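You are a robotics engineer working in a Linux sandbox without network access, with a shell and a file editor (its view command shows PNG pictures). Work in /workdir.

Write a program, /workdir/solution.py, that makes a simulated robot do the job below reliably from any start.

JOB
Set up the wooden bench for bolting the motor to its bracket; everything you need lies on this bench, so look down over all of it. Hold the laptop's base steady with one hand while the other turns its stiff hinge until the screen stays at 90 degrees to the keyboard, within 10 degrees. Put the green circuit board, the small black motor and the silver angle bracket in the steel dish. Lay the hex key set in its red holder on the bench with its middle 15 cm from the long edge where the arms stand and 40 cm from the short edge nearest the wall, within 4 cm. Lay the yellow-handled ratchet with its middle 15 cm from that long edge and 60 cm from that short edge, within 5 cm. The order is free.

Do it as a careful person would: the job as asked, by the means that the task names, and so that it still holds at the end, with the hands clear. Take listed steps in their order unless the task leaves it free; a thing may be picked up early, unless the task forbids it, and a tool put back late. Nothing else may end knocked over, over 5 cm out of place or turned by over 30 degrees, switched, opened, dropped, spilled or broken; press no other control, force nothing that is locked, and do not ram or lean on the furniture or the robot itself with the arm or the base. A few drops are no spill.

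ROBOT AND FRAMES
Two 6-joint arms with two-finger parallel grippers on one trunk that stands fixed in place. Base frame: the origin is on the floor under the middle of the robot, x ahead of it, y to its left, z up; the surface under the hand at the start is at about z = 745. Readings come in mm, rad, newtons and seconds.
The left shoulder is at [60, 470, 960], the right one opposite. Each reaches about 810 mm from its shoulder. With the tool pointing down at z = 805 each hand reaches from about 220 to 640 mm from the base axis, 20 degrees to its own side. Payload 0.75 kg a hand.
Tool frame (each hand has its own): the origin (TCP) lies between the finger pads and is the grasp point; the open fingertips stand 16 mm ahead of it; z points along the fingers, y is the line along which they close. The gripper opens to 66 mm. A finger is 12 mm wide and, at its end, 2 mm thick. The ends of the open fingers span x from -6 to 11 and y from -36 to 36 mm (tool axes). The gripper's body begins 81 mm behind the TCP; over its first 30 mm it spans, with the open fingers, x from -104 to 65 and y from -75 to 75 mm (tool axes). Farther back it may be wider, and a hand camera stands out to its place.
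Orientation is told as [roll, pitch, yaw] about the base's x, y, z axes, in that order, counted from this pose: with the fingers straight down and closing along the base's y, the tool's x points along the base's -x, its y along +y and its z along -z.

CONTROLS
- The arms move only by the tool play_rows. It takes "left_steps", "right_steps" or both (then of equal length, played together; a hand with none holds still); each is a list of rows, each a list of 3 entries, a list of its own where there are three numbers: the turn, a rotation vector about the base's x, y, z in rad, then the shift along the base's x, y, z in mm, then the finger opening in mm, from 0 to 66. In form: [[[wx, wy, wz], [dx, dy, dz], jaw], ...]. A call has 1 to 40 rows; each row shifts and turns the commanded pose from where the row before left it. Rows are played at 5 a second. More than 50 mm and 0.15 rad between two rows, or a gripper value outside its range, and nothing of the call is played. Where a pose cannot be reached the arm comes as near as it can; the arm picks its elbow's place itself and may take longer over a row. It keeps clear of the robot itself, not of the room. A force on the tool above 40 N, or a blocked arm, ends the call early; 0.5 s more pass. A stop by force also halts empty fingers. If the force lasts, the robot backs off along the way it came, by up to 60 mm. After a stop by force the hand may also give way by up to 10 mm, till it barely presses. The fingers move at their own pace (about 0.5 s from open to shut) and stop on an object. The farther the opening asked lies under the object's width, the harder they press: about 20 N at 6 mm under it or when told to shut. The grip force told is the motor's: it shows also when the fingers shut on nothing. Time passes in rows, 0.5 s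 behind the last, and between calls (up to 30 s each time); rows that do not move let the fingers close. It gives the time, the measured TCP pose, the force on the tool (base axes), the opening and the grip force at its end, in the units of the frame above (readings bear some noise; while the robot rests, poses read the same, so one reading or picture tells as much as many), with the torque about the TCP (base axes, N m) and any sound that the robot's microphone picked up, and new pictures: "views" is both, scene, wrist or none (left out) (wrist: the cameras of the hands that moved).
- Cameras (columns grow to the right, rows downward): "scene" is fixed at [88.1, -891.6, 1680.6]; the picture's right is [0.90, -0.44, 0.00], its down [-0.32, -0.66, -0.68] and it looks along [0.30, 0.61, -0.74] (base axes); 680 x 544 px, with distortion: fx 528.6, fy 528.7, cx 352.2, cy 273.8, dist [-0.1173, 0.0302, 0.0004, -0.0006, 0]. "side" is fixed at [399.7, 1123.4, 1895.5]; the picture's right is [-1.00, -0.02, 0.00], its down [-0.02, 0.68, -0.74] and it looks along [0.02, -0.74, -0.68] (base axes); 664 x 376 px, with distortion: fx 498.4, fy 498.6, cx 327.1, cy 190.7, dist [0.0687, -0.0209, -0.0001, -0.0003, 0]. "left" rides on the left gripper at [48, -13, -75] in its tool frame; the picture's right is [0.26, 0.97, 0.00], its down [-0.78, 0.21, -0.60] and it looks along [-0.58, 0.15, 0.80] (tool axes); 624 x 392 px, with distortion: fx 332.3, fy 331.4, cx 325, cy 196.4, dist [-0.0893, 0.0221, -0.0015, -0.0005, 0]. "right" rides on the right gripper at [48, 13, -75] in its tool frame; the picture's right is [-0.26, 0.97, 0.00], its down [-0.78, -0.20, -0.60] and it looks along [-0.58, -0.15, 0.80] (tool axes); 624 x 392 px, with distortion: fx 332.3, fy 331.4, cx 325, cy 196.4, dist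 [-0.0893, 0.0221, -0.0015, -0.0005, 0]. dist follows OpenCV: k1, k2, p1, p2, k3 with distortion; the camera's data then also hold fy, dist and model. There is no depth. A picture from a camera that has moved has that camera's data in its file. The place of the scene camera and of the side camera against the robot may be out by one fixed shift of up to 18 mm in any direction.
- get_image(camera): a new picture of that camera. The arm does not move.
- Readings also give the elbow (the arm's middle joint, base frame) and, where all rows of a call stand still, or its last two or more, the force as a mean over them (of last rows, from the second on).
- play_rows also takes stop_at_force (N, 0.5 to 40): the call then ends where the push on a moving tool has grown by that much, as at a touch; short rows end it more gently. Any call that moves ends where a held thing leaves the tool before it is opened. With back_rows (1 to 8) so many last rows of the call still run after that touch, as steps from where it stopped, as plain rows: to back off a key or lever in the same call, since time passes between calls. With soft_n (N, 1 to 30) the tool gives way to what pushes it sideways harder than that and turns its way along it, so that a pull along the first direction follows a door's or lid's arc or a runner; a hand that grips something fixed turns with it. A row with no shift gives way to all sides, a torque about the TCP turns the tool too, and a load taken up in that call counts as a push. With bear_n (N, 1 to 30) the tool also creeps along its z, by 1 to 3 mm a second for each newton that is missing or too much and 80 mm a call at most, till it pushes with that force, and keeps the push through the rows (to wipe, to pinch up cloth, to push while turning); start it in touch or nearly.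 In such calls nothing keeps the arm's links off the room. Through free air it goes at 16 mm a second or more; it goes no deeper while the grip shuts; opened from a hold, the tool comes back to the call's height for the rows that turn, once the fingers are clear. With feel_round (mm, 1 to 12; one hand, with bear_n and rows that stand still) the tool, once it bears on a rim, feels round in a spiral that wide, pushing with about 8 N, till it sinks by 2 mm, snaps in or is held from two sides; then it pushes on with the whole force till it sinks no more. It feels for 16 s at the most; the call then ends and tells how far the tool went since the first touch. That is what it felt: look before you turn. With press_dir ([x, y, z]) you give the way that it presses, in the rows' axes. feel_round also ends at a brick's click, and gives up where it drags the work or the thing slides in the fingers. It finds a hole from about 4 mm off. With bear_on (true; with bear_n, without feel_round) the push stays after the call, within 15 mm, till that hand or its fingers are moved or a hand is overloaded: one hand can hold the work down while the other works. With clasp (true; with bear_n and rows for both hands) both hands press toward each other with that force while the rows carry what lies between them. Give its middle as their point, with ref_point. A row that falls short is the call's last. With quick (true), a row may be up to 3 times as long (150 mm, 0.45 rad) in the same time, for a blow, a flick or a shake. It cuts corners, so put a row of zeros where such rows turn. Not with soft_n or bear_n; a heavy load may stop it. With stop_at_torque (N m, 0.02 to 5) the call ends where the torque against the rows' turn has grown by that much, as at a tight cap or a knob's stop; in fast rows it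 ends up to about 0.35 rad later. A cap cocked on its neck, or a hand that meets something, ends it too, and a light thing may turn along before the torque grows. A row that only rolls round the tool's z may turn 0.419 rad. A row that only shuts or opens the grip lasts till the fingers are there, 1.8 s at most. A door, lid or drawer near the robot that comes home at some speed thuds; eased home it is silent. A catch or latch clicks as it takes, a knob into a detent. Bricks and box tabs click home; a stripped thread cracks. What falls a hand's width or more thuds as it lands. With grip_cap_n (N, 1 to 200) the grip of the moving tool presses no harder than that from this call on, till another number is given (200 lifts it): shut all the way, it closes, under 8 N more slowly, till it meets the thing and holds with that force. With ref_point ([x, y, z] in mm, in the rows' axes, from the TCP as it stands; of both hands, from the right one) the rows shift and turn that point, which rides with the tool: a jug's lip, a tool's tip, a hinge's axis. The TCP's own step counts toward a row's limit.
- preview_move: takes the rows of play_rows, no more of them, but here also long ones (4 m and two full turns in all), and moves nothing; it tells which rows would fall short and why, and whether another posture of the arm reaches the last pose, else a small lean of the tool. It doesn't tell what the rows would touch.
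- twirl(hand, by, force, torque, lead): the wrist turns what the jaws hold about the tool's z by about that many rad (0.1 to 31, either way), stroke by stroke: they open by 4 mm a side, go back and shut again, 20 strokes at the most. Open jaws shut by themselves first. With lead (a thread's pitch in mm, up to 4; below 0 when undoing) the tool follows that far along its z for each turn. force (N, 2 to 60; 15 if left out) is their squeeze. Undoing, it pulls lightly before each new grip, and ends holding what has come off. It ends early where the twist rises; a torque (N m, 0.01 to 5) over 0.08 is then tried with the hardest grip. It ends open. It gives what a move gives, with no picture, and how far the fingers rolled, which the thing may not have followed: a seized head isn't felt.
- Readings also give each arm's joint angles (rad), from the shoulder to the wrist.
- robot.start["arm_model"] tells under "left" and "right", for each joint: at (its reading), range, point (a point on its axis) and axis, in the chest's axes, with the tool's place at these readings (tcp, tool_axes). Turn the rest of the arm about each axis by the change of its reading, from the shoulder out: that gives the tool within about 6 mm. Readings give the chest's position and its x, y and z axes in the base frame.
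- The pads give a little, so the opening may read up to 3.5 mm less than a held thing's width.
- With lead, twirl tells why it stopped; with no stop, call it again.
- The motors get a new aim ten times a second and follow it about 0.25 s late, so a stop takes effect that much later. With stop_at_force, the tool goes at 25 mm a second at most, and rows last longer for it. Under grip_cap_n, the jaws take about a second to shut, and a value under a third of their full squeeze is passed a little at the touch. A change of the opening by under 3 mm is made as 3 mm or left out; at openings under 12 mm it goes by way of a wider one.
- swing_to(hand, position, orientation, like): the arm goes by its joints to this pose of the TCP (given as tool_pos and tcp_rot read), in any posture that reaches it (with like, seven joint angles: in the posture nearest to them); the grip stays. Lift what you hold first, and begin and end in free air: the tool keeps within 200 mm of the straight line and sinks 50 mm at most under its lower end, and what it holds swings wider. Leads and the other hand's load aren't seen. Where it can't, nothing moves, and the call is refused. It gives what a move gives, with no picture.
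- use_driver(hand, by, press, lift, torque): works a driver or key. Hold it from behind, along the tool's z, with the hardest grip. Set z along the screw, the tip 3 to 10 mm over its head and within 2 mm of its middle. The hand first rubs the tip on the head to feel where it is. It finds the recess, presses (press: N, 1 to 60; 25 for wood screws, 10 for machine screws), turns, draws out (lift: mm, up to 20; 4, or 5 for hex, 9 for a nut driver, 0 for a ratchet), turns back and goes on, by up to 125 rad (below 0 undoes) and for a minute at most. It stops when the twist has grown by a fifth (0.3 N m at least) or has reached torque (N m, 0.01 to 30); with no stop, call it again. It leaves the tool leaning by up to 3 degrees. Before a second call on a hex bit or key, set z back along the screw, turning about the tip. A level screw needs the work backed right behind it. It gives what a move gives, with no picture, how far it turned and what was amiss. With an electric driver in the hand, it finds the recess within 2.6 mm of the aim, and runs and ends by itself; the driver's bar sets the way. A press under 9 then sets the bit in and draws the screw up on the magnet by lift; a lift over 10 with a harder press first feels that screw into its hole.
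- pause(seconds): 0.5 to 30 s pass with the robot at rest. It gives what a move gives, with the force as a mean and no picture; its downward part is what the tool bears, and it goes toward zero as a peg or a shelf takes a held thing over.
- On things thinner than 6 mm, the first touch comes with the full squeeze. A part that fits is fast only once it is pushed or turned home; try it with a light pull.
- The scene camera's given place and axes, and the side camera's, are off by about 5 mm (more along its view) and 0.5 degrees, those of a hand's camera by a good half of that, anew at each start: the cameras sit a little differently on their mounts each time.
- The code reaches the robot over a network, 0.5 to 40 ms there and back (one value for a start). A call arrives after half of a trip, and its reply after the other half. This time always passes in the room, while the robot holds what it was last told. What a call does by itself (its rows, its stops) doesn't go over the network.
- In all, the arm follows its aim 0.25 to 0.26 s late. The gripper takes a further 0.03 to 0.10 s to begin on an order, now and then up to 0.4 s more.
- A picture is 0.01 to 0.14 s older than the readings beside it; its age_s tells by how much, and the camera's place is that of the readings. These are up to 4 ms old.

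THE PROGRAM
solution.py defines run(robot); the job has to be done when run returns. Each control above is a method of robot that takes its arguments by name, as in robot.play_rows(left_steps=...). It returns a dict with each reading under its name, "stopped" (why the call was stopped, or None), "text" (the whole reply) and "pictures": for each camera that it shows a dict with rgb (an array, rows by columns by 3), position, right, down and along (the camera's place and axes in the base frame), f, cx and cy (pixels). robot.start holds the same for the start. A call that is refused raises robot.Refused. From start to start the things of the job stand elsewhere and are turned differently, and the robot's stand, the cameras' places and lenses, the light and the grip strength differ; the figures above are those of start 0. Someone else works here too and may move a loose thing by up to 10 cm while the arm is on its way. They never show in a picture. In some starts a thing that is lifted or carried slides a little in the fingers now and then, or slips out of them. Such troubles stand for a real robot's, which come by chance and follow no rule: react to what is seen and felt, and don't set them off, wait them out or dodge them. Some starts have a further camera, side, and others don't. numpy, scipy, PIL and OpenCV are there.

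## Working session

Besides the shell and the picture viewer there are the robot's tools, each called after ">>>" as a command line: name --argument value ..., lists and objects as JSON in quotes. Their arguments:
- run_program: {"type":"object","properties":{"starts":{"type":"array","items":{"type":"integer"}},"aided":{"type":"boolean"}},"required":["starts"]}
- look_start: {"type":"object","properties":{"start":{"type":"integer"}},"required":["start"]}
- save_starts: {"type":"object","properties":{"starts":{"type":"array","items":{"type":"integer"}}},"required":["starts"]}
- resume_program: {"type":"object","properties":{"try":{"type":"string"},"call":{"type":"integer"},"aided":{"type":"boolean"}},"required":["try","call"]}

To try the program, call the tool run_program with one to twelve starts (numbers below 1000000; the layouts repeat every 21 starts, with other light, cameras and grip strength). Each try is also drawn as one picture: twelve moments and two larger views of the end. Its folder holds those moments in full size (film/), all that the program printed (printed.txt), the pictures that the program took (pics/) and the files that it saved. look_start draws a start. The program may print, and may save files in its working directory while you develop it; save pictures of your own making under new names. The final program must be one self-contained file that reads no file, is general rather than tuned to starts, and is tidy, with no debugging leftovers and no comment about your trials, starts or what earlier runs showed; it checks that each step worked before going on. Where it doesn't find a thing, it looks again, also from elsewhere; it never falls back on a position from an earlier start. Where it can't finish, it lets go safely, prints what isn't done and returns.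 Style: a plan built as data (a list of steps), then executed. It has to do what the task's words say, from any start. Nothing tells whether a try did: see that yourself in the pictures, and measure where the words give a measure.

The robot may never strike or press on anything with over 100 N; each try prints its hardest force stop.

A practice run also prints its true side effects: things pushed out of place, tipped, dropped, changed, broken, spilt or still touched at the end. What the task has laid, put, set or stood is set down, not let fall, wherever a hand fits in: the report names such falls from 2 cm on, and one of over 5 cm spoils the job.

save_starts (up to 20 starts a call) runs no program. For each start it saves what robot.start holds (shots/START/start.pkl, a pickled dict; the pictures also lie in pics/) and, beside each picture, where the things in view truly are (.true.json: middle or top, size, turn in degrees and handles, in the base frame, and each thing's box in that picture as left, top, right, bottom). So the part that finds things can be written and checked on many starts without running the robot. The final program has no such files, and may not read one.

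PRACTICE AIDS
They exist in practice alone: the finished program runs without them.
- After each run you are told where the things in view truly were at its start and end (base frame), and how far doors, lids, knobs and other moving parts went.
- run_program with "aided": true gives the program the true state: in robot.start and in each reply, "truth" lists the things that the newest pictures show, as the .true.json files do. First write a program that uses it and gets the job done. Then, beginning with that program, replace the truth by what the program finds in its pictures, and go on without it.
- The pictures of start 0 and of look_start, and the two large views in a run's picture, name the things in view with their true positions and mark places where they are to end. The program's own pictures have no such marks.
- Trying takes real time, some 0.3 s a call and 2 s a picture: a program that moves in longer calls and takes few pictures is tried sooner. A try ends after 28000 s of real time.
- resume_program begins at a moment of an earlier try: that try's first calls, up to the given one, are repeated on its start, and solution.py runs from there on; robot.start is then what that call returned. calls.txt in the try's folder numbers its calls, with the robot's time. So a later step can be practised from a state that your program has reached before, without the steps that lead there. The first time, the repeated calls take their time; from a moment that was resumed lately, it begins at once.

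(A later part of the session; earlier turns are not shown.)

```bash
cd /workdir && cat src/f_moves.py src/g_world.py
```

```text
# ------------------------------------------------------------------ planning to move a thing

LOOK = np.array([28.0, 0.0, -85.0])     # tool axes: from here the hand's camera sees the grasp point
HOVER = np.array([0.0, 0.0, -38.0])

Grasp = namedtuple("Grasp", "pos rot width merit")


def grasps(shape):
    """All ways to take a thing, as arrays in its own axes."""
    which, flip, lean, roll = grid(range(len(shape.grips)), (0, np.pi),
                                   rad([0, 14, -14, 27, -27, 40, -40]), rad([0, 12, -12, 24, -24])).T
    point, closing, width, tips = (np.array(entry)[which.astype(int)] for entry in zip(*shape.grips))
    rot = about(2, rad(closing - 90) + flip) @ about(1, lean) @ about(0, roll) @ TOOL_DOWN
    lowest = (rot[:, 2, ::2] @ FINGER[:, :3:2].T - FINGER[:, 3]).min(1) - np.abs(roll) * width / 2
    slide = (tips - lowest - point[:, 2]) / rot[:, 2, 2]
    return Grasp(point + slide[:, None] * rot[..., 2], rot, width, -14 * lean ** 2 - 120 * np.abs(roll))


def tool_at(pose, grasp):
    origin, axes = frame(pose)
    return origin + rotate(axes, grasp.pos), axes @ grasp.rot


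def raised(pose):
    """How far a thing is lifted from this pose; out of the dish it is more."""
    return np.where(on_dish(pose), 62.0, 42.0)


def opening(width, taking):
    return min(OPEN, width + (26 if taking else 9))


def comfort(gap):
    """Merit of a clearance: it rises fast at first, and a touch rules a choice out."""
    return np.where(gap > 0, -45 * np.exp(-gap.clip(0) / 9), -np.inf)


def rate(arm, shape, poses, solids, taking, wanted=0.0):
    """Merit of each grasp (columns) for taking a thing at, or putting it to, each pose (rows)."""
    ways = grasps(shape)
    merit = wanted + ways.merit / 2 + np.zeros((len(poses), 1))
    rows, columns = np.nonzero(np.isfinite(merit))
    pos, rot = tool_at(poses[rows], Grasp(*(entry[columns] for entry in ways)))
    stations = [pos, pos + UP * raised(poses[rows, None]), pos + rot @ HOVER, pos + rot @ LOOK]
    joints, slack = arm.solve(np.stack(stations, 1), rot[:, None])
    slack = slack.min(1)
    ok = slack > 0
    merit[rows, columns] += np.where(ok, -14 * np.exp(-slack.clip(0) / 12), -np.inf)
    if solids and ok.any():
        middles, radii = arm.balls(joints[ok], opening(ways.width.max(), taking))
        above = (middles[..., 2] - radii)[..., FINGER_BALLS:].min((1, 2)) - BENCH_Z
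        gap = (distance(middles, solids, 90) - radii).min((1, 2))
        merit[rows[ok], columns[ok]] += comfort(np.minimum(gap, above))
    return merit


def room_for(shape, poses, bench, solids, wanted):
    """Merit of bench poses by their distance from other things and from the bench's edges."""
    origin, axes = frame(poses)
    points = origin[:, None] + Thing(shape).points(25) @ inverse(axes)
    middle, edges = frame(bench.pose)
    inside = (BENCH_HALF - np.abs((points - middle) @ edges)[..., :2]).min(2)
    return comfort((np.minimum(distance(points, solids), 3 * inside).min(1) - 6) * 20 / wanted)


def bench_poses(spots, turns):
    spot, yaw = grid(range(len(spots)), np.arange(turns) * 2 * np.pi / turns).T
    return np.c_[spots[spot.astype(int)], 0 * yaw, yaw, 0 * yaw]


def packed(shape, middle, board):
    """Poses in the dish: the motor beside the board, the bracket on the board's heat sink."""
    origin, axes = frame(board)
    aside = (np.r_[middle, 0] - origin) @ axes[:, 1]
    side, yaws = np.copysign(1, aside), np.arange(4) * np.pi / 2
    if shape is MOTOR:
        spots = np.tile([-1.5, side * np.clip(abs(aside) + 28, 35, 44), 0], (4, 1))
    else:
        spots = [-3, -6 * side, HEAT_SINK_TOP] - about(2, yaws) @ BRACKET_BALANCE
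    return np.c_[board[:3] + spots @ axes.T, board[YAW] + yaws, 0 * yaws]


def plan_move(arms, thing, places, place_merit, bench, solids):
    """Hand, grasp and place for taking a thing to one of the places, or else to where a hand can."""
    def best(merits, poses):
        side, row, column = np.unravel_index(np.argmax(merits), merits.shape)
        return arms[side], Grasp(*(entry[column] for entry in grasps(shape))), poses[row]

    def rates(poses, taking, wanted, solids=solids):
        return np.array([rate(arm, shape, poses, solids, taking, one) for arm, one in zip(arms, wanted)])

    def relays(spots, solids):
        first, second = (rates(spots, taking, np.where(far_end > far_end.max() - 14, far_end, -np.inf), solids)
                         for taking, far_end in ((False, take), (True, put.max(1))))
        return first + second.max((0, 2))[:, None]

    shape = thing.shape
    take = rates(thing.pose[None], True, (0, 0))
    put = rates(places, False, [place_merit[:, None]] * 2)
    direct = take + put
    if direct.max() < take.max() + put.max() - 22:
        spots = bench_poses(grid(np.arange(240, 441, 25), np.arange(-125, 126, 25)), 12)
        room = room_for(shape, spots, bench, solids, 60)
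        chosen = best_first(room + relays(spots, []).max((0, 2)), 24)
        relay = relays(spots[chosen], solids) + room[chosen, None]
        if relay.max(initial=-np.inf) - 20 > direct.max():
            return best(relay, spots[chosen])
    if not np.isfinite(direct.max()):
        raise Stuck(f"no way to reach the {shape.name} and its place")
    return best(direct, places)


# ------------------------------------------------------------------ what the robot knows of the bench

LOOSE = (DISH, HEX_KEYS, BOARD, RATCHET, MOTOR, BRACKET)
CONVINCING = (0.42, 0.32, 0.2)      # the merit a picture must give a find, in each round of looking
UNEXPLORED = solid((180, -1500, 0), (1500, 1500, 1015))


def spread(radians, mm):
    """Spreads for the pose of a camera."""
    return np.repeat([radians, mm], 3)


class Workplace:
    """The two hands, and the things as the pictures have last shown them."""

    def __init__(self, robot):
        self.robot = robot
        readings = dict(robot.start)
        self.hands = [Hand(robot, side, readings) for side in ("left", "right")]
        self.things = {PLATFORM.name: Thing(PLATFORM)}
        self.contents = {}      # what lies in the dish, with poses counted from its middle
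        self.mounts = {}        # of the fixed cameras
        self.lost = {}          # where things were that have to be looked for again
        self.blanks = []        # close pictures that did not show what they should have
        self.home = None        # where the laptop stood, if it has had to be slid
        self.belief = Belief({})
        for hand in self.hands:
            self.belief.admit(hand.fault, hand.fault_covariance())
        self.sights = {hand: self.hand_view(hand, robot.start) for hand in self.hands}

    def __getitem__(self, shape):
        return self.things[shape.name]

    def __contains__(self, shape):
        return shape.name in self.things or shape.name in self.contents

    def note(self, thing, mm=5.0):
        self.forget(thing.shape)
        self.lost.pop(thing.shape.name, None)
        if on_dish(thing.pose):
            self.contents[thing.shape.name] = Thing(thing.shape, thing.pose - self.dish_place)
        else:
            self.things[thing.shape.name] = thing
            self.belief.admit(thing, np.diag(leeway(thing.shape, mm) ** 2))

    def forget(self, shape):
        self.belief.drop(self.things.pop(shape.name, None))

    def lose(self, shape, place):
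        self.forget(shape)
        self.lost[shape.name] = place[:2]

    @property
    def dish_place(self):
        return self[DISH].pose * [1, 1, 0, 0, 0]

    def in_dish(self, name):
        return Thing(self.contents[name].shape, self.contents[name].pose + self.dish_place)

    def known(self, *without):
        names = [shape.name for shape in without]
        return [thing for name, thing in self.things.items() if name not in names]

    def solids(self, *without):
        things = self.known(*without) + [self.in_dish(name) for name in self.contents if DISH in self]
        return [one for thing in things for one in thing.solids()] + [UNEXPLORED] * (LAPTOP not in self)

    def other(self, hand):
        return self.hands[hand is self.hands[0]]

    def obstacles(self, hand):
        other = self.other(hand)
        return self.solids() + other.as_solids(other.joints, other.width)

    def park(self, *hands):
        for hand in hands or self.hands:
            if np.abs(hand.joints - PARKED).max() > 0.1:
                hand.travel(PARKED, self.obstacles(hand))

    # ---- pictures

    def covered(self, view):
        for hand in self.hands:
            middles, radii = hand.balls(hand.joints, hand.width)
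            load = slice(FINGER_BALLS, FINGER_BALLS + len(hand.load))
            view.cover(middles, radii + 6 * (view.fault is None))
            view.cover(middles[load], radii[load], joined=True)
        return view

    def hand_view(self, hand, reply=None):
        """A picture of the hand's camera, whose place on the hand is set right by the fingers."""
        view = View((reply or self.robot.get_image(camera=hand.side))["pictures"][hand.side], hand.mount, hand)
        if hand.width > OPEN - 1 and hand.mount_merit.max() < 7:
            hand.mount_merit += finger_contrast(view)
            hand.mount.pose[3:] = MOUNT_SHIFTS[hand.mount_merit.argmax()]
        self.belief.loosen(hand.fault, FAULT_DRIFT)
        for thing in self.known(PLATFORM, BENCH, LAPTOP):
            self.belief.loosen(thing, leeway(thing.shape, 0.6))
        return self.covered(view)

    def fixed_view(self, name):
        """A picture of a fixed camera, whose place is set right by the robot's own platform."""
        mount, platform = self.mounts.get(name, Error(6)), [self[PLATFORM]]
        view = self.covered(View(self.robot.get_image(camera=name)["pictures"][name], mount))
        if name not in self.mounts:
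            Belief({mount: spread(0.01, 0)}).align([view], platform, platform)
            Belief({mount: spread(0.008, 10)}).fit([view], platform, platform, (8, 6, 4, 3))
            self.mounts[name] = mount
            self.belief.admit(mount, np.diag(spread(0.004, 4) ** 2))
        self.belief.loosen(mount, spread(0.0005, 0.5))
        return view

    def fixed_views(self):
        return [self.fixed_view(name) for name in ("scene", "side") if name in self.robot.start["pictures"]]

    def calibrate(self, hand):
        """Learns from the hand's picture of known things how its readings are out; None if not."""
        view, known = self.hand_view(hand), self.known()
        self.belief.align([view], known, known)
        return view if self.belief.fit([view], known, known, (12, 9, 7, 5, 4, 3), 0.3) else None

    def overview(self, hand, spots, wanted):
        """Takes the hand to where its camera sees most of the wanted spots."""
        out, toward, high, spin = grid((200, 280, 360, 440), hand.sign * rad(range(-15, 91, 15)),
                                       (1010, 1090), rad(range(-160, 161, 20))).T
        pos = hand.shoulder * [1, 1, 0] + np.c_[out * np.cos(toward), out * np.sin(toward), high]
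        rot = leaning(0 * out, toward, spin)
        joints, slack = hand.solve(pos, rot)
        free = np.flatnonzero((slack > 5) & (hand.clearance(joints, OPEN, self.obstacles(hand)) > 45))
        if not len(free):
            raise Trouble(f"no place for the {hand.side} hand to look from")
        sight = self.sights[hand]
        origin, axes = sight.carrier()
        eyes = pos + rot @ sight.eye
        worth = np.array([sight.shows(sight.project(origin + (spots - pos[i]) @ rot[i] @ axes.T))
                          * (self[LAPTOP].met(spots, eyes[i]).min(0) > 1)
                          * ((eyes[i, 2] - BENCH_Z) / length(spots - eyes[i])).clip(max=0.8) ** 2 for i in free])
        best = (worth @ wanted).argmax()
        wanted *= 1 - 1.2 * worth[best]
        hand.jaw = OPEN
        hand.travel(joints[free[best]], self.obstacles(hand))

    # ---- finding things

    def find_furniture(self, views):
        """Finds the bench and the laptop."""
        rim = self[PLATFORM].points(6) + BENCH_Z * UP
        for view in views:
            view.cover(rim, np.full(len(rim), 8))
        for shape, reach in ((BENCH, (200, 350)), (LAPTOP, (350, 520))):
            middle = self[BENCH].pose[:3] if shape is LAPTOP else (540, 0, 0)
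            fit, thing = locate(views, shape, middle, reach, self.known(shape))[0]
            if fit < 0.1:
                raise Trouble(f"the {shape.name} is not to be seen")
            self.note(thing, 10)
            self.belief.fit(views, [thing], self.known(), (6, 5, 4, 3))
            self.belief.loosen(thing, leeway(shape, 3) * [1, 1, 0, 0.2, 0.3])

    def find_loose(self, views, shapes, least):
        """Finds these things on the bench; the motor and the bracket can pass for each other."""
        def rated(fit, thing, known):
            Belief({thing: leeway(thing.shape, 6)}).fit(views, [thing], known + [thing], (4, 3))
            return credit(views, fit, thing, known), thing

        def find(order, known):
            finds = []
            for shape in order:
                matches = locate(views, shape, self[BENCH].pose[:3] - [50, 0, 0], (330, 560), known)
                merit, thing = max((rated(*match, known) for match in matches), key=itemgetter(0))
                if merit > least * max(2, len(outlines(views, [thing], known + [thing]))):
                    finds.append((merit, thing))
                    known = known + [thing]
            return finds

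        alike = [shape for shape in shapes if shape is MOTOR or shape is BRACKET]
        for _, thing in find(shapes[:len(shapes) - len(alike)], self.known()):
            self.note(thing)
        orders = [find(order, self.known()) for order in permutations(alike)]
        for _, thing in max(orders, key=lambda finds: sum(merit for merit, _ in finds)):
            self.note(thing)

    def missing(self, shapes):
        return [shape for shape in shapes if shape not in self]

    def survey(self, rounds=3):
        """Looks over the bench from more and more places till everything is found."""
        self.park()
        views = self.fixed_views() + self.blanks
        if LAPTOP not in self:
            self.find_furniture(views)
        middle, axes = frame(self[BENCH].pose)
        spots = middle + grid(range(-305, 306, 30), range(-505, 506, 30), [10]) @ axes.T
        wanted = 1.0 * (np.min([length(spots - hand.shoulder) for hand in self.hands], 0) < 780)
        for place in self.lost.values():
            wanted[length(spots[:, :2] - place) < 110] *= 12
        for least in CONVINCING[:rounds]:
            for hand in self.hands:
                self.park(self.other(hand))
                for _ in range(3):
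                    self.overview(hand, spots, wanted)
                    if view := self.calibrate(hand):
                        views.append(view)
                        break
            self.find_loose(views, self.missing(LOOSE), least)
            if not self.missing(LOOSE):
                return

    def need(self, *shapes):
        """Makes sure that the places of these things are known."""
        if self.missing(shapes + LOOSE):
            self.survey()
        for shape in self.missing(shapes):
            raise Stuck(f"the {shape.name} is not to be seen")

    def correct(self, views, found, others):
        """Settles a thing where it has been found again, and with it the cameras and the others."""
        thing = self[found.shape]
        off = found.pose - thing.pose
        off[YAW] = wrap(off[YAW], rad(thing.shape.period))
        self.belief.loosen(thing, 0.7 * np.abs(off))
        thing.pose = thing.pose + off
        self.belief.fit(views, others + [thing], self.known(), (9, 7, 5, 4, 3))

    def inspect(self, hand, shape):
        """Finds a thing afresh in the hand's own picture, and so relative to the fingers."""
        view = self.hand_view(hand)
        self.belief.align([view], self.known(), self.known())
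        merit, found = recognise(view, self[shape], 115, self.known(shape))
        if merit < (0.2 if shape is DISH else 0.5):
            self.belief.revert()
            self.lose(shape, self[shape].pose)
            self.blanks.append(view)
            raise Trouble(f"the {shape.name} is not where it was")
        self.correct([view], found, self.known(shape))
        return view

    def measure(self, shape):
        """Finds a thing afresh near its last place with the fixed cameras; returns its pose."""
        views, known, poses = self.fixed_views(), self.known(shape), self[shape].pose[None]
        fit, found = locate(views, shape, poses[0, :3], 120, known)[0]
        if shape is LAPTOP:
            poses = np.vstack([poses, varied(poses[0] * [1, 1, 1, 1, 0], [0], np.arange(45, 140, 3))])
        if fit > 0.25:
            Belief({found: leeway(shape, 6)}).fit(views, [found], known + [found], (6, 4, 3))
            poses = np.vstack([poses, found.pose])
        self.correct(views, likeliest(views, shape, poses, known), [])
        return self[shape].pose
```

```bash
cd /workdir && cat src/h_skills.py src/i_plan.py; cat dev/diag.py; cat dev/dry.py
```

```text
# ------------------------------------------------------------------ turning the screen

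def shifted(pose, other, mm, degrees):
    return length(pose[:2] - other[:2]) > mm or abs(wrap(pose[YAW] - other[YAW])) > rad(degrees)


def carried(point, pose, new_pose):
    """Where a point of a thing lies when the thing has this new pose."""
    (origin, axes), (new_origin, new_axes) = frame(pose), frame(new_pose)
    return new_origin + new_axes @ axes.T @ (point - origin)


def screen_is_upright(work):
    return LAPTOP in work and abs(work[LAPTOP].pose[LID] - UPRIGHT) < rad(7)


def slide_laptop(work, travel):
    """Slides the laptop so far along its hinge."""
    laptop = work[LAPTOP].pose
    hand, pos, rot = plan_slide(work.hands, laptop, travel, work.solids(LAPTOP, BENCH))
    way = np.sign(travel) * frame(laptop)[1][:, 0]
    work.park(work.other(hand))
    hand.jaw = SHUT
    hand.go(pos - 22 * way + 50 * UP, rot, work.obstacles(hand))
    work.calibrate(hand)
    pos = carried(pos, laptop, work[LAPTOP].pose)
    hand.approach(pos - 22 * way, rot, np.outer([28, 10, 0], UP))
    if work.home is None:
        work.home = laptop
    try:
        for _ in range(3):
            hand.line(pos + abs(travel) * way, rot, 6, pressing=True)
            if (hand.pose[0] - pos) @ way > abs(travel) - 6:
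                break
    finally:
        work[LAPTOP].pose = slid(laptop, np.sign(travel) * max((hand.pose[0] - pos) @ way, 0))
        hand.settle(hand.pose[0] - 22 * way, rot, 10)
        hand.settle(hand.pose[0] + 50 * UP, rot, 12)
        work.measure(LAPTOP)


def both_hands_reach(work, laptop):
    with suppress(Stuck):
        return bool(plan_lid(work.hands, laptop, work.solids(LAPTOP, BENCH)))
    return False


def bring_within_reach(work):
    for travel in (15, -15, 30, -30, 45, -45, 60, -60, 75, -75):
        if both_hands_reach(work, slid(work[LAPTOP].pose, travel)):
            return slide_laptop(work, travel + np.copysign(8, travel))
    raise Stuck("no way to reach the laptop with both hands")


def laptop_is_home(work):
    return work.home is None or length(work[LAPTOP].pose[:2] - work.home[:2]) < 38


def slide_laptop_back(work):
    laptop = work[LAPTOP].pose
    travel = (frame(work.home)[0] - frame(laptop)[0]) @ frame(laptop)[1][:, 0]
    for share in (1, 0.8, 0.6, 0.45):
        with suppress(Stuck):
            return slide_laptop(work, share * travel)
    raise Stuck("no way to reach the side of the laptop")


def turn_screen(work):
    """One hand presses on the palm rest while the other pushes the lid near its top edge."""
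    work.need(LAPTOP)
    laptop = work[LAPTOP].pose
    try:
        holder, pos, rot, pusher, spot, push_rot, face = plan_lid(work.hands, laptop, work.solids(LAPTOP, BENCH))
    except Stuck:
        return bring_within_reach(work)

    def contact(*angles):
        return lid_contact(pusher, work[LAPTOP].pose, np.array(angles), spot, push_rot, face)[0]

    work.park(pusher)
    holder.jaw = pusher.jaw = SHUT
    holder.go(pos + 50 * UP, rot, work.obstacles(holder))
    if shifted(work.measure(LAPTOP), laptop, 14, 4):
        raise Trouble("the laptop is not where it was")
    work.calibrate(holder)
    pos = carried(pos, laptop, work[LAPTOP].pose)
    holder.approach(pos, rot, np.outer([28, 8], UP))
    holder.rest(10, bear_n=10, press_dir=[0, 0, -1], bear_on=True)
    if length(holder.pose[0] - pos) > 22:
        raise Trouble("the hand has not come to rest on the laptop's base")
    pusher.go(contact(laptop[LID] + face * 0.16)[0], push_rot, work.obstacles(pusher))
    work.calibrate(pusher)
    angle, miss = laptop[LID], np.zeros(3)
    for _ in range(3):
        path, _ = pusher.solve(contact(*np.linspace(angle, UPRIGHT, 8)) + miss, push_rot)
        pusher.trace(path, 8, pressing=True)
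        angle = work.measure(LAPTOP)[LID]
        miss = pusher.pose[0] - contact(angle)[0]
        if face * (angle - UPRIGHT) < rad(4.5) or length(miss) > 45:
            break
    pusher.settle(contact(UPRIGHT + face * 0.25)[0], push_rot, 12)
    work.park(pusher)
    holder.settle(pos + 50 * UP, rot, 12)
    work.park(holder)
    work.measure(LAPTOP)


# ------------------------------------------------------------------ moving things

def take(work, shape, hand, grasp):
    """Looks closely, grips and lifts; returns the grasp as it came out."""
    def look():
        work.inspect(hand, shape)
        if shifted(work[shape].pose, planned, 22, 14):
            raise Trouble(f"the {shape.name} lies otherwise than planned")
        return tool_at(work[shape].pose, grasp)

    planned = work[shape].pose
    work.park(work.other(hand))
    hand.jaw = OPEN
    pos, rot = tool_at(planned, grasp)
    hand.go(pos + rot @ LOOK, rot, work.obstacles(hand))
    pos, rot = look()
    hand.jaw = opening(grasp.width, True)
    hand.line(pos + rot @ HOVER * 1.15, rot)
    pos, rot = look()
    hand.approach(pos, rot, np.outer([0.55, 0.2, 0], rot @ HOVER))
    hand.grip(SHUT)
    if not -5 < hand.width - grasp.width < 5 or hand.width < EMPTY:
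        raise Trouble(f"the fingers have missed the {shape.name}: they are {hand.width:.0f} mm apart")
    thing = work[shape]
    (pos, rot), (origin, axes) = hand.pose, frame(thing.pose)
    points = origin + thing.points(20) @ axes.T
    hand.load, hand.held = np.c_[(points - pos) @ rot, np.full(len(points), 3)], hand.width
    work.lose(shape, pos)
    work.blanks.clear()
    hand.settle(pos + UP * raised(thing.pose), rot, 12)
    return grasp._replace(pos=(pos - origin) @ axes)


def find_dish(work, hand, grasp, place):
    """Looks at the dish past the load, and follows it if it has been moved; returns the place."""
    for _ in range(3):
        before = work.dish_place
        work.inspect(hand, DISH)
        place = place + work.dish_place - before
        if length(work.dish_place - before) < 15:
            return place
        pos, rot = tool_at(place, grasp)
        hand.go(pos + UP * raised(place), rot, work.obstacles(hand))
    raise Trouble("the dish does not stay in one place")


def put(work, shape, hand, grasp, place):
    """Carries the held thing to its place, sets it down there and looks at it."""
    pos, rot = tool_at(place, grasp)
    hand.go(pos + UP * raised(place), rot, work.obstacles(hand))
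    if on_dish(place):
        place = find_dish(work, hand, grasp, place)
        pos, rot = tool_at(place, grasp)
    hand.approach(pos, rot, np.outer([0.6, 0.25], UP * raised(place)))
    hand.lower(pos, rot)
    if not on_dish(place) and hand.pose[0][2] > pos[2] + 13:
        raise Trouble(f"something lies where the {shape.name} is to go")
    hand.load = NO_LOAD
    hand.grip(opening(grasp.width, False))
    work.note(Thing(shape, place))
    hand.settle(hand.pose[0] + rot @ HOVER, rot, 15)
    hand.line(pos + rot @ LOOK, rot)
    hand.grip(OPEN)
    view = work.inspect(hand, DISH if on_dish(place) else shape)
    if shape is BOARD and on_dish(place):
        work.note(recognise(view, work.in_dish(BOARD.name), 30, [])[1])


def move_thing(work, shape, places, merit):
    """Takes a thing to the best of these places, or one leg of the way; else puts it back."""
    thing = work[shape]
    try:
        hand, grasp, place = plan_move(work.hands, thing, places, merit, work[BENCH], work.solids(shape, BENCH))
    except Trouble:
        work.lose(shape, thing.pose)
        raise
    grasp = take(work, shape, hand, grasp)
    try:
        put(work, shape, hand, grasp, place)
    except Slipped:
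        spot = hand.pose[0]
        work.lose(shape, spot)
        if on_dish(place) and DISH in work and length(spot[:2] - work.dish_place[:2]) < 110:
            back_off(work)
            work.survey(2)
            if shape not in work:
                work.note(Thing(shape, place))
        raise
    except Trouble:
        if len(hand.load):
            put(work, shape, hand, grasp, thing.pose)
        raise


def is_in_dish(work, shape):
    return shape.name in work.contents


def put_in_dish(work, shape):
    work.need(shape, DISH)
    middle = work[DISH].pose[:2]
    yaws = np.arange(24) * np.pi / 12
    boards = np.c_[about(2, yaws) @ [0, -16, DISH_FLOOR[1]] + np.r_[middle, 0], yaws, 0 * yaws]
    boards = np.vstack([boards, boards + np.pi * np.eye(5)[YAW]])
    if shape is BOARD:
        solids = work.solids(BENCH, BOARD, BRACKET, MOTOR)
        merit = [max(-60, *(rate(hand, MOTOR, packed(MOTOR, middle, board)[:2], solids, False).max()
                            for hand in work.hands)) for board in boards[:24]]
        move_thing(work, shape, boards, np.tile(merit, 2))
    else:
        places = packed(shape, middle, work.in_dish(BOARD.name).pose if is_in_dish(work, BOARD) else boards[0])
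        move_thing(work, shape, places, np.zeros(len(places)))


def bench_spot(work, from_long_edge, from_short_edge):
    """A place measured from the edge where the arms stand and from the wall's end of the bench."""
    middle, axes = frame(work[BENCH].pose)
    return (middle + axes @ [from_long_edge - BENCH_HALF[0], BENCH_HALF[1] - from_short_edge, 0])[:2]


def is_laid(work, shape, spot, within):
    return shape in work and length(work[shape].pose[:2] - bench_spot(work, *spot)) < 0.6 * within


def lay(work, shape, spot, within):
    work.need(shape)
    goal = bench_spot(work, *spot)
    places = bench_poses(goal + grid(*[np.array([0, -0.25, 0.25]) * within] * 2), 24)
    room = room_for(shape, places, work[BENCH], work.solids(shape, BENCH), 30)
    move_thing(work, shape, places, room - 0.7 * length(places[:, :2] - goal))


def back_off(work):
    """After trouble: sets down what is held, lets go, and draws back from whatever is near."""
    for hand in work.hands:
        if len(hand.load) or hand.clearance(hand.joints, hand.width, work.solids()) < 20:
            with suppress(Trouble):
                hand.let_go()
                pos, rot = hand.pose
                hand.settle(pos + rot @ HOVER, rot, 12)


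def review(work):
    """Takes the hands away and measures once more what has been set up."""
    work.park()
    for shape in (LAPTOP, HEX_KEYS, RATCHET):
        if shape in work:
            work.measure(shape)


# ------------------------------------------------------------------ the job

Step = namedtuple("Step", "text action check details")

SCREEN = Step("turn the laptop's screen to 90 degrees", turn_screen, screen_is_upright, {})
PLAN = [
    SCREEN,
    Step("put the circuit board in the dish", put_in_dish, is_in_dish, dict(shape=BOARD)),
    Step("put the motor in the dish", put_in_dish, is_in_dish, dict(shape=MOTOR)),
    Step("put the angle bracket in the dish", put_in_dish, is_in_dish, dict(shape=BRACKET)),
    SCREEN,     # in case the parts lay in the way
    Step("leave the laptop where it stood", slide_laptop_back, laptop_is_home, {}),
    Step("lay the hex key set at its place", lay, is_laid, dict(shape=HEX_KEYS, spot=(150, 400), within=40)),
    Step("lay the ratchet at its place", lay, is_laid, dict(shape=RATCHET, spot=(150, 600), within=50)),
]
PASSES, TRIES = 3, 8


def carry_out(work, step):
    tries = TRIES
    while tries > 0 and not step.check(work, **step.details):
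        tries -= 1
        try:
            step.action(work, **step.details)
        except Trouble as trouble:
            print(f"{step.text}: {trouble}")
            back_off(work)
            if isinstance(trouble, Stuck):
                tries -= 3


def run(robot):
    work = Workplace(robot)
    for _ in range(PASSES):
        for step in PLAN:
            carry_out(work, step)
        with suppress(Trouble):
            review(work)
        undone = {step.text for step in PLAN if not step.check(work, **step.details)}
        if not undone:
            return
    for text in sorted(undone):
        print(f"NOT DONE: {text}")
"""Dev wrapper: runs main with diagnostics against the truth (the program itself never sees it)."""
from tr import *
import main, time, functools, copy, copyreg, truth as _t
KEY={sh.name:k for k,sh in SH.items()}
def byname(n): return {s.name:s for s in [*SH.values(),PLATFORM]}[n]
copyreg.pickle(Shape,lambda s:(byname,(s.name,)))
S=dict(T={},raw={},t0=time.time(),rd={},fit=0,pics=[],depth=0); LOG=[]; CALLS=[]
class Spy:
    def __init__(s,r): s.r=r; s.Refused=r.Refused; s.start=r.start; s.eat(r.start); s.n=0
    def eat(s,d):
        if d.get('truth'):
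            for t in d['truth']: S['raw'][t['name']]=t
            S['T'].update(tothings(_t.poses(S['raw'])))
        if 'time' in d: S['rd']=d
    def __getattr__(s,n):
        def f(**k):
            d=getattr(s.r,n)(**k); s.eat(d); s.n+=1
            CALLS.append((n,k,{a:b for a,b in d.items() if a not in('pictures','truth')}))
            if n=='get_image': S['pics'].append(d['pictures'])
            if d.get('stopped'): P('   STOP',str(d['stopped'])[:110])
            if 'sound' in d.get('text',''): P('   SOUND',[l[:100] for l in d['text'].split('\n') if 'sound' in l])
            return d
        return f
OUT=[]
def P(*a):
    OUT.append(' '.join(map(str,[f"[{S['spy'].n if 'spy' in S else 0} {S['rd'].get('time',0):.0f}s]",*a])))
    if S.get('echo'): print(OUT[-1],flush=True)
def err(t):
    k=KEY.get(t.shape.name)
    if k not in S['T']: return f'{k and k[:3]}@{t.pose[0]:.0f},{t.pose[1]:.0f},{np.degrees(t.pose[3]):.0f}'+(f',lid{np.degrees(t.pose[4]):.0f}' if k=='laptop' else '')
    d=t.pose-S['T'][k].pose; a=np.degrees(wrap(d[3],rad(t.shape.period))) if k!='dish' else 0
    return f"{k[:3]}:{d[0]:.0f},{d[1]:.0f},{a:.0f}°"+(f",lid{np.degrees(t.pose[4]):.0f}/{np.degrees(S['T'][k].pose[4]):.0f}" if k=='laptop' else '')+('!!' if length(d[:2])>20 or abs(a)>20 else '')
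def raw(shape):
    t=S['raw'].get(_t.NAMES[KEY[shape.name]]); return t and (t['centre'],t['yaw'],t['tilt'],t['foot_top_z'])
def flt(h): return f"J{np.degrees(h.fault.pose[:6])} B{h.fault.pose[6:].round()}"
def snapshot(w):
    c=copy.copy(w); c.robot=None; c.sights=None
    memo={id(h.robot):None for h in w.hands}; memo[id(w.hands[0].readings)]={k:v for k,v in w.hands[0].readings.items() if k not in('pictures','truth','text')}
    hs=[]
    for h in w.hands: g=copy.copy(h); g.robot=None; hs.append(g)
    c.hands=hs; c.blanks=[]
    return copy.deepcopy(c,memo)
def wrapm(o,n,after,log=False):
    f=getattr(o,n)
    @functools.wraps(f)
    def g(*a,**k):
        if log:
            e=dict(call=n,work=snapshot(a[0]),args=[x.side if isinstance(x,Hand) else x for x in a[1:] if not isinstance(x,list)]); k0=len(S['pics'])
        try: r=f(*a,**k)
        finally:
            if log: e.update(pics=S['pics'][k0:],n=S['spy'].n,truth={k:t.pose.copy() for k,t in S['T'].items()},after=snapshot(a[0])); LOG.append(e)
        after(r,*a,**k); return r
    setattr(o,n,g)
W=main.Workplace
def install(verbose):
    wrapm(W,'fixed_views',lambda *a:0,True)
    wrapm(W,'find_furniture',lambda r,w,v:P('furniture',len(v),err(w[BENCH]),err(w[LAPTOP])))
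    wrapm(W,'find_loose',lambda r,w,v,sh,l:P('loose',len(v),*[err(w[s]) if s in w else s.name+':none' for s in sh]))
    wrapm(W,'measure',lambda r,w,s:P(' measure',err(w[s])),True)
    wrapm(main,'recognise',lambda r,v,e,re,k:S.update(fit=r[0]))
    wrapm(W,'inspect',lambda r,w,h,s:P('  inspect',h.side[0],err(w[s]),f"m {S['fit']:.2f} s {sharpness([r],[w[s]],w.known()):.2f}",flt(h) if verbose>1 else ''),True)
    wrapm(W,'calibrate',lambda r,w,h,*a:P('  calibrate',h.side[0],f'{sharpness([r],w.known(),w.known()):.2f}' if r else 'FAILED',flt(h),h.mount.pose[3:],err(w[BENCH]),err(w[LAPTOP])),True)
    wrapm(main,'plan_move',lambda m,*a:P('move',a[1].shape.name,m[0].side,'final' if (a[2]==m[2]).all(1).any() else 'relay',f'lean {np.degrees(np.arccos(-m[1].rot[2,2])):.0f} roll {np.degrees(m[1].rot[2,1]):.0f}',m[2][:3].round(),round(np.degrees(m[2][3]))))
    wrapm(main,'plan_lid',lambda m,*a:P('lid holder',m[0].side,m[1].round(),f'lean {np.degrees(np.arccos(-m[2][2,2])):.0f} spot',m[4],f'lean {np.degrees(np.arccos(-m[5][2,2])):.0f}'))
    wrapm(main,'plan_slide',lambda m,a,l,t,so:P('slide',m[0].side,f'{t:.0f}',m[1].round(),f'lean {np.degrees(np.arccos(-m[2][2,2])):.0f}',raw(LAPTOP)))
    wrapm(main,'slide_laptop',lambda m,w,t:P(' slid',raw(LAPTOP)))
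    wrapm(Hand,'let_go',lambda m,h:P('  let go',h.side,h.pose[0].round(),h.width))
    wrapm(main,'take',lambda r,w,s,h,g:P(' took',f'w {h.width:.1f} off',r.pos-g.pos))
    wrapm(main,'put',lambda r,w,s,h,g,p:P(' put',raw(s)))
    if verbose>2:
        wrapm(Hand,'line',lambda r,h,pos,*a,**k:P('    line',h.side[0],'miss',h.pose[0]-pos,'F',h.reading('force')))
        wrapm(Hand,'grip',lambda r,h,j:P('    grip',j,h.width,h.pose[0]))
    def pr(*a): P('!!',*a); print(OUT[-1][:170])
    main.print=pr
def run(robot,verbose=1,scene_only=False):
    if scene_only: robot.start['pictures'].pop('side')
    S['spy']=Spy(robot)
    if robot.start.get('truth'):
        for k,t in true(which(robot)).items(): S['T'].setdefault(k,t)
    install(verbose)
    try: main.run(S['spy'])
    finally:
        P('end; cpu',round(time.process_time()),'wall',round(time.time()-S['t0'])); print(OUT[-1])
        open('log.txt','w').write('\n'.join(OUT)+'\n')
        pickle.dump((LOG,CALLS,robot.start),open('log.pkl','wb'))
"""dry.py [-p] layouts... : kinematic dry run, the truth standing in for the pictures"""
from tr import *
import main,time
LOG=[]
class Robot:
    class Refused(Exception): pass
    def __init__(s,T):
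        s.T=T; s.A={k:Arm(k) for k in('left','right')}; s.q={k:PARKED.copy() for k in s.A}; s.w={k:66. for k in s.A}; s.held={}; s.rows=0; s.start=s.read(); s.paths=[]
    def read(s):
        d={'stopped':None}
        for k,a in s.A.items():
            p,R,_=a.forward(s.q[k]); d.update({f'{k}_tool_pos':p,f'{k}_tcp_rot':Rotation.from_matrix(R@TOOL_DOWN).as_euler('xyz'),f'{k}_joint angles':np.insert(s.q[k],2,0),f'{k}_grip_width':s.w[k]})
        return d
    def play_rows(s,**k):
        side='left' if 'left_steps' in k else 'right'; a=s.A[side]; p,R,_=a.forward(s.q[side]); P=[p]; rows=k[side+'_steps']; s.rows+=len(rows)
        for w,d,jaw in rows:
            assert length(np.array(d))<=50 and length(np.array(w))<=0.15
            p=p+d; R=turn(w)@R; P.append(p)
        if 'bear_n' in k: p=p-8*UP
        s.q[side]=a.solve(p,R)[0]; moved=length(P[-1]-P[0])>0
        if side in s.held:
            t,lp,lR=s.held[side]; o=p+R@lp; t.pose[:3]=o-BENCH_Z*UP; t.pose[YAW]=heading((R@lR)[:,0])
            if length(np.diff(P,axis=0)).sum()>70: s.paths.append((t,np.array(P)))
            if jaw>0: del s.held[side]; t.pose[LIFT]=0 if length(t.pose[:2]-s.T['dish'].pose[:2])>60 else t.pose[LIFT]; s.w[side]=jaw
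        else:
            s.w[side]=jaw
            if jaw==0 and not moved and 'bear_n' not in k:
                for t in s.T.values():
                    o,ax=frame(t.pose)
                    if t.shape.grips and length(o+ax@t.shape.grips[0].point-p)<25: s.held[side]=(t,(o-p)@R,R.T@ax); s.w[side]=t.shape.grips[0].width
        return s.read()
main.JOINT_PLAY=JOINT_PLAY*0
class W(Workplace):
    def hand_view(s,*a): return None
    def survey(s,n=3):
        s.park()
        for k,t in s.robot.T.items():
            if t.shape not in s: s.note(Thing(t.shape,t.pose))
    def calibrate(s,h): return 1
    def inspect(s,h,shape): s[shape].pose=next(t for t in s.robot.T.values() if t.shape is shape).pose.copy()
    def measure(s,shape):
        if getattr(s.robot,'pushed',0): s.robot.T['laptop'].pose[LID]=UPRIGHT
        s.inspect(0,shape); return s[shape].pose
main.Workplace=W; main.recognise=lambda v,e,*a:(1,e)
tr0=Hand.trace
def trace(h,c,pace,pressing=False,**o):
    if pressing and pace==8: h.robot.pushed=1
    p=h.pose[0]; tr0(h,c,pace,pressing,**o)
    if pressing and pace==6: d=h.pose[0]-p; h.robot.T['laptop'].pose[:2]+=d[:2]*(1-22/length(d)); LOG.append(f'slid {h.side} {length(d)-22:.0f} lean {np.degrees(np.arccos(-h.pose[1][2,2])):.0f}')
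Hand.trace=trace
pm=main.plan_move
def plan_move(*a):
    m=pm(*a); LOG.append(f"{a[1].shape.name.split()[-1][:3]}:{m[0].side[0].upper()}{np.degrees(np.arccos(-m[1].rot[2,2])):.0f}"); return m
main.plan_move=plan_move
main.print=lambda s:(LOG[-1:]==['['+s.split(': ')[-1]+']'] or LOG.append('['+s.split(': ')[-1]+']'))
def perturb(T,rng):
    for _ in range(200):
        k=rng.choice(['board','motor','bracket','keys','ratchet','dish']); t=T[k]; old=t.pose.copy(); a=rng.uniform(0,7)
        t.pose[:2]+=rng.uniform(50,100)*np.array([np.cos(a),np.sin(a)]); t.pose[YAW]+=rng.normal(0,.3)
        so=[x for n,u in T.items() if n not in(k,'bench') for x in u.solids()]
        if room_for(t.shape,t.pose[None],T['bench'],so,20)[0]>-12: return k
        t.pose=old
def dry(s):
    T=true(s); LOG.clear(); t0=time.process_time()
    if s>=21: LOG.append('moved '+perturb(T,np.random.default_rng(s)))
    R=Robot(T); main.run(R)
    hz=[]
    for t,P in R.paths:
        P=np.vstack([np.linspace(a,b,4) for a,b in zip(P,P[1:])]); ds=length(np.diff(P,axis=0)); q=P[1:]*[1,1,0]+775*UP
        hz.append((P[:,2].max()-745,ds.sum(),(ds*(distance(q,[base_solid(T['laptop'].pose)]+T['platform'].solids())<20)).sum()))
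    hz=np.array(hz).reshape(-1,3)
    print(s,*LOG,'| z',hz[:,0].round().astype(int),f'len {hz[:,1].sum():.0f} over {hz[:,2].sum():.0f} rows {R.rows} cpu {time.process_time()-t0:.0f}',flush=True)
    return R
if __name__=='__main__':
    for s in map(int,sys.argv[1:]): dry(s)
```

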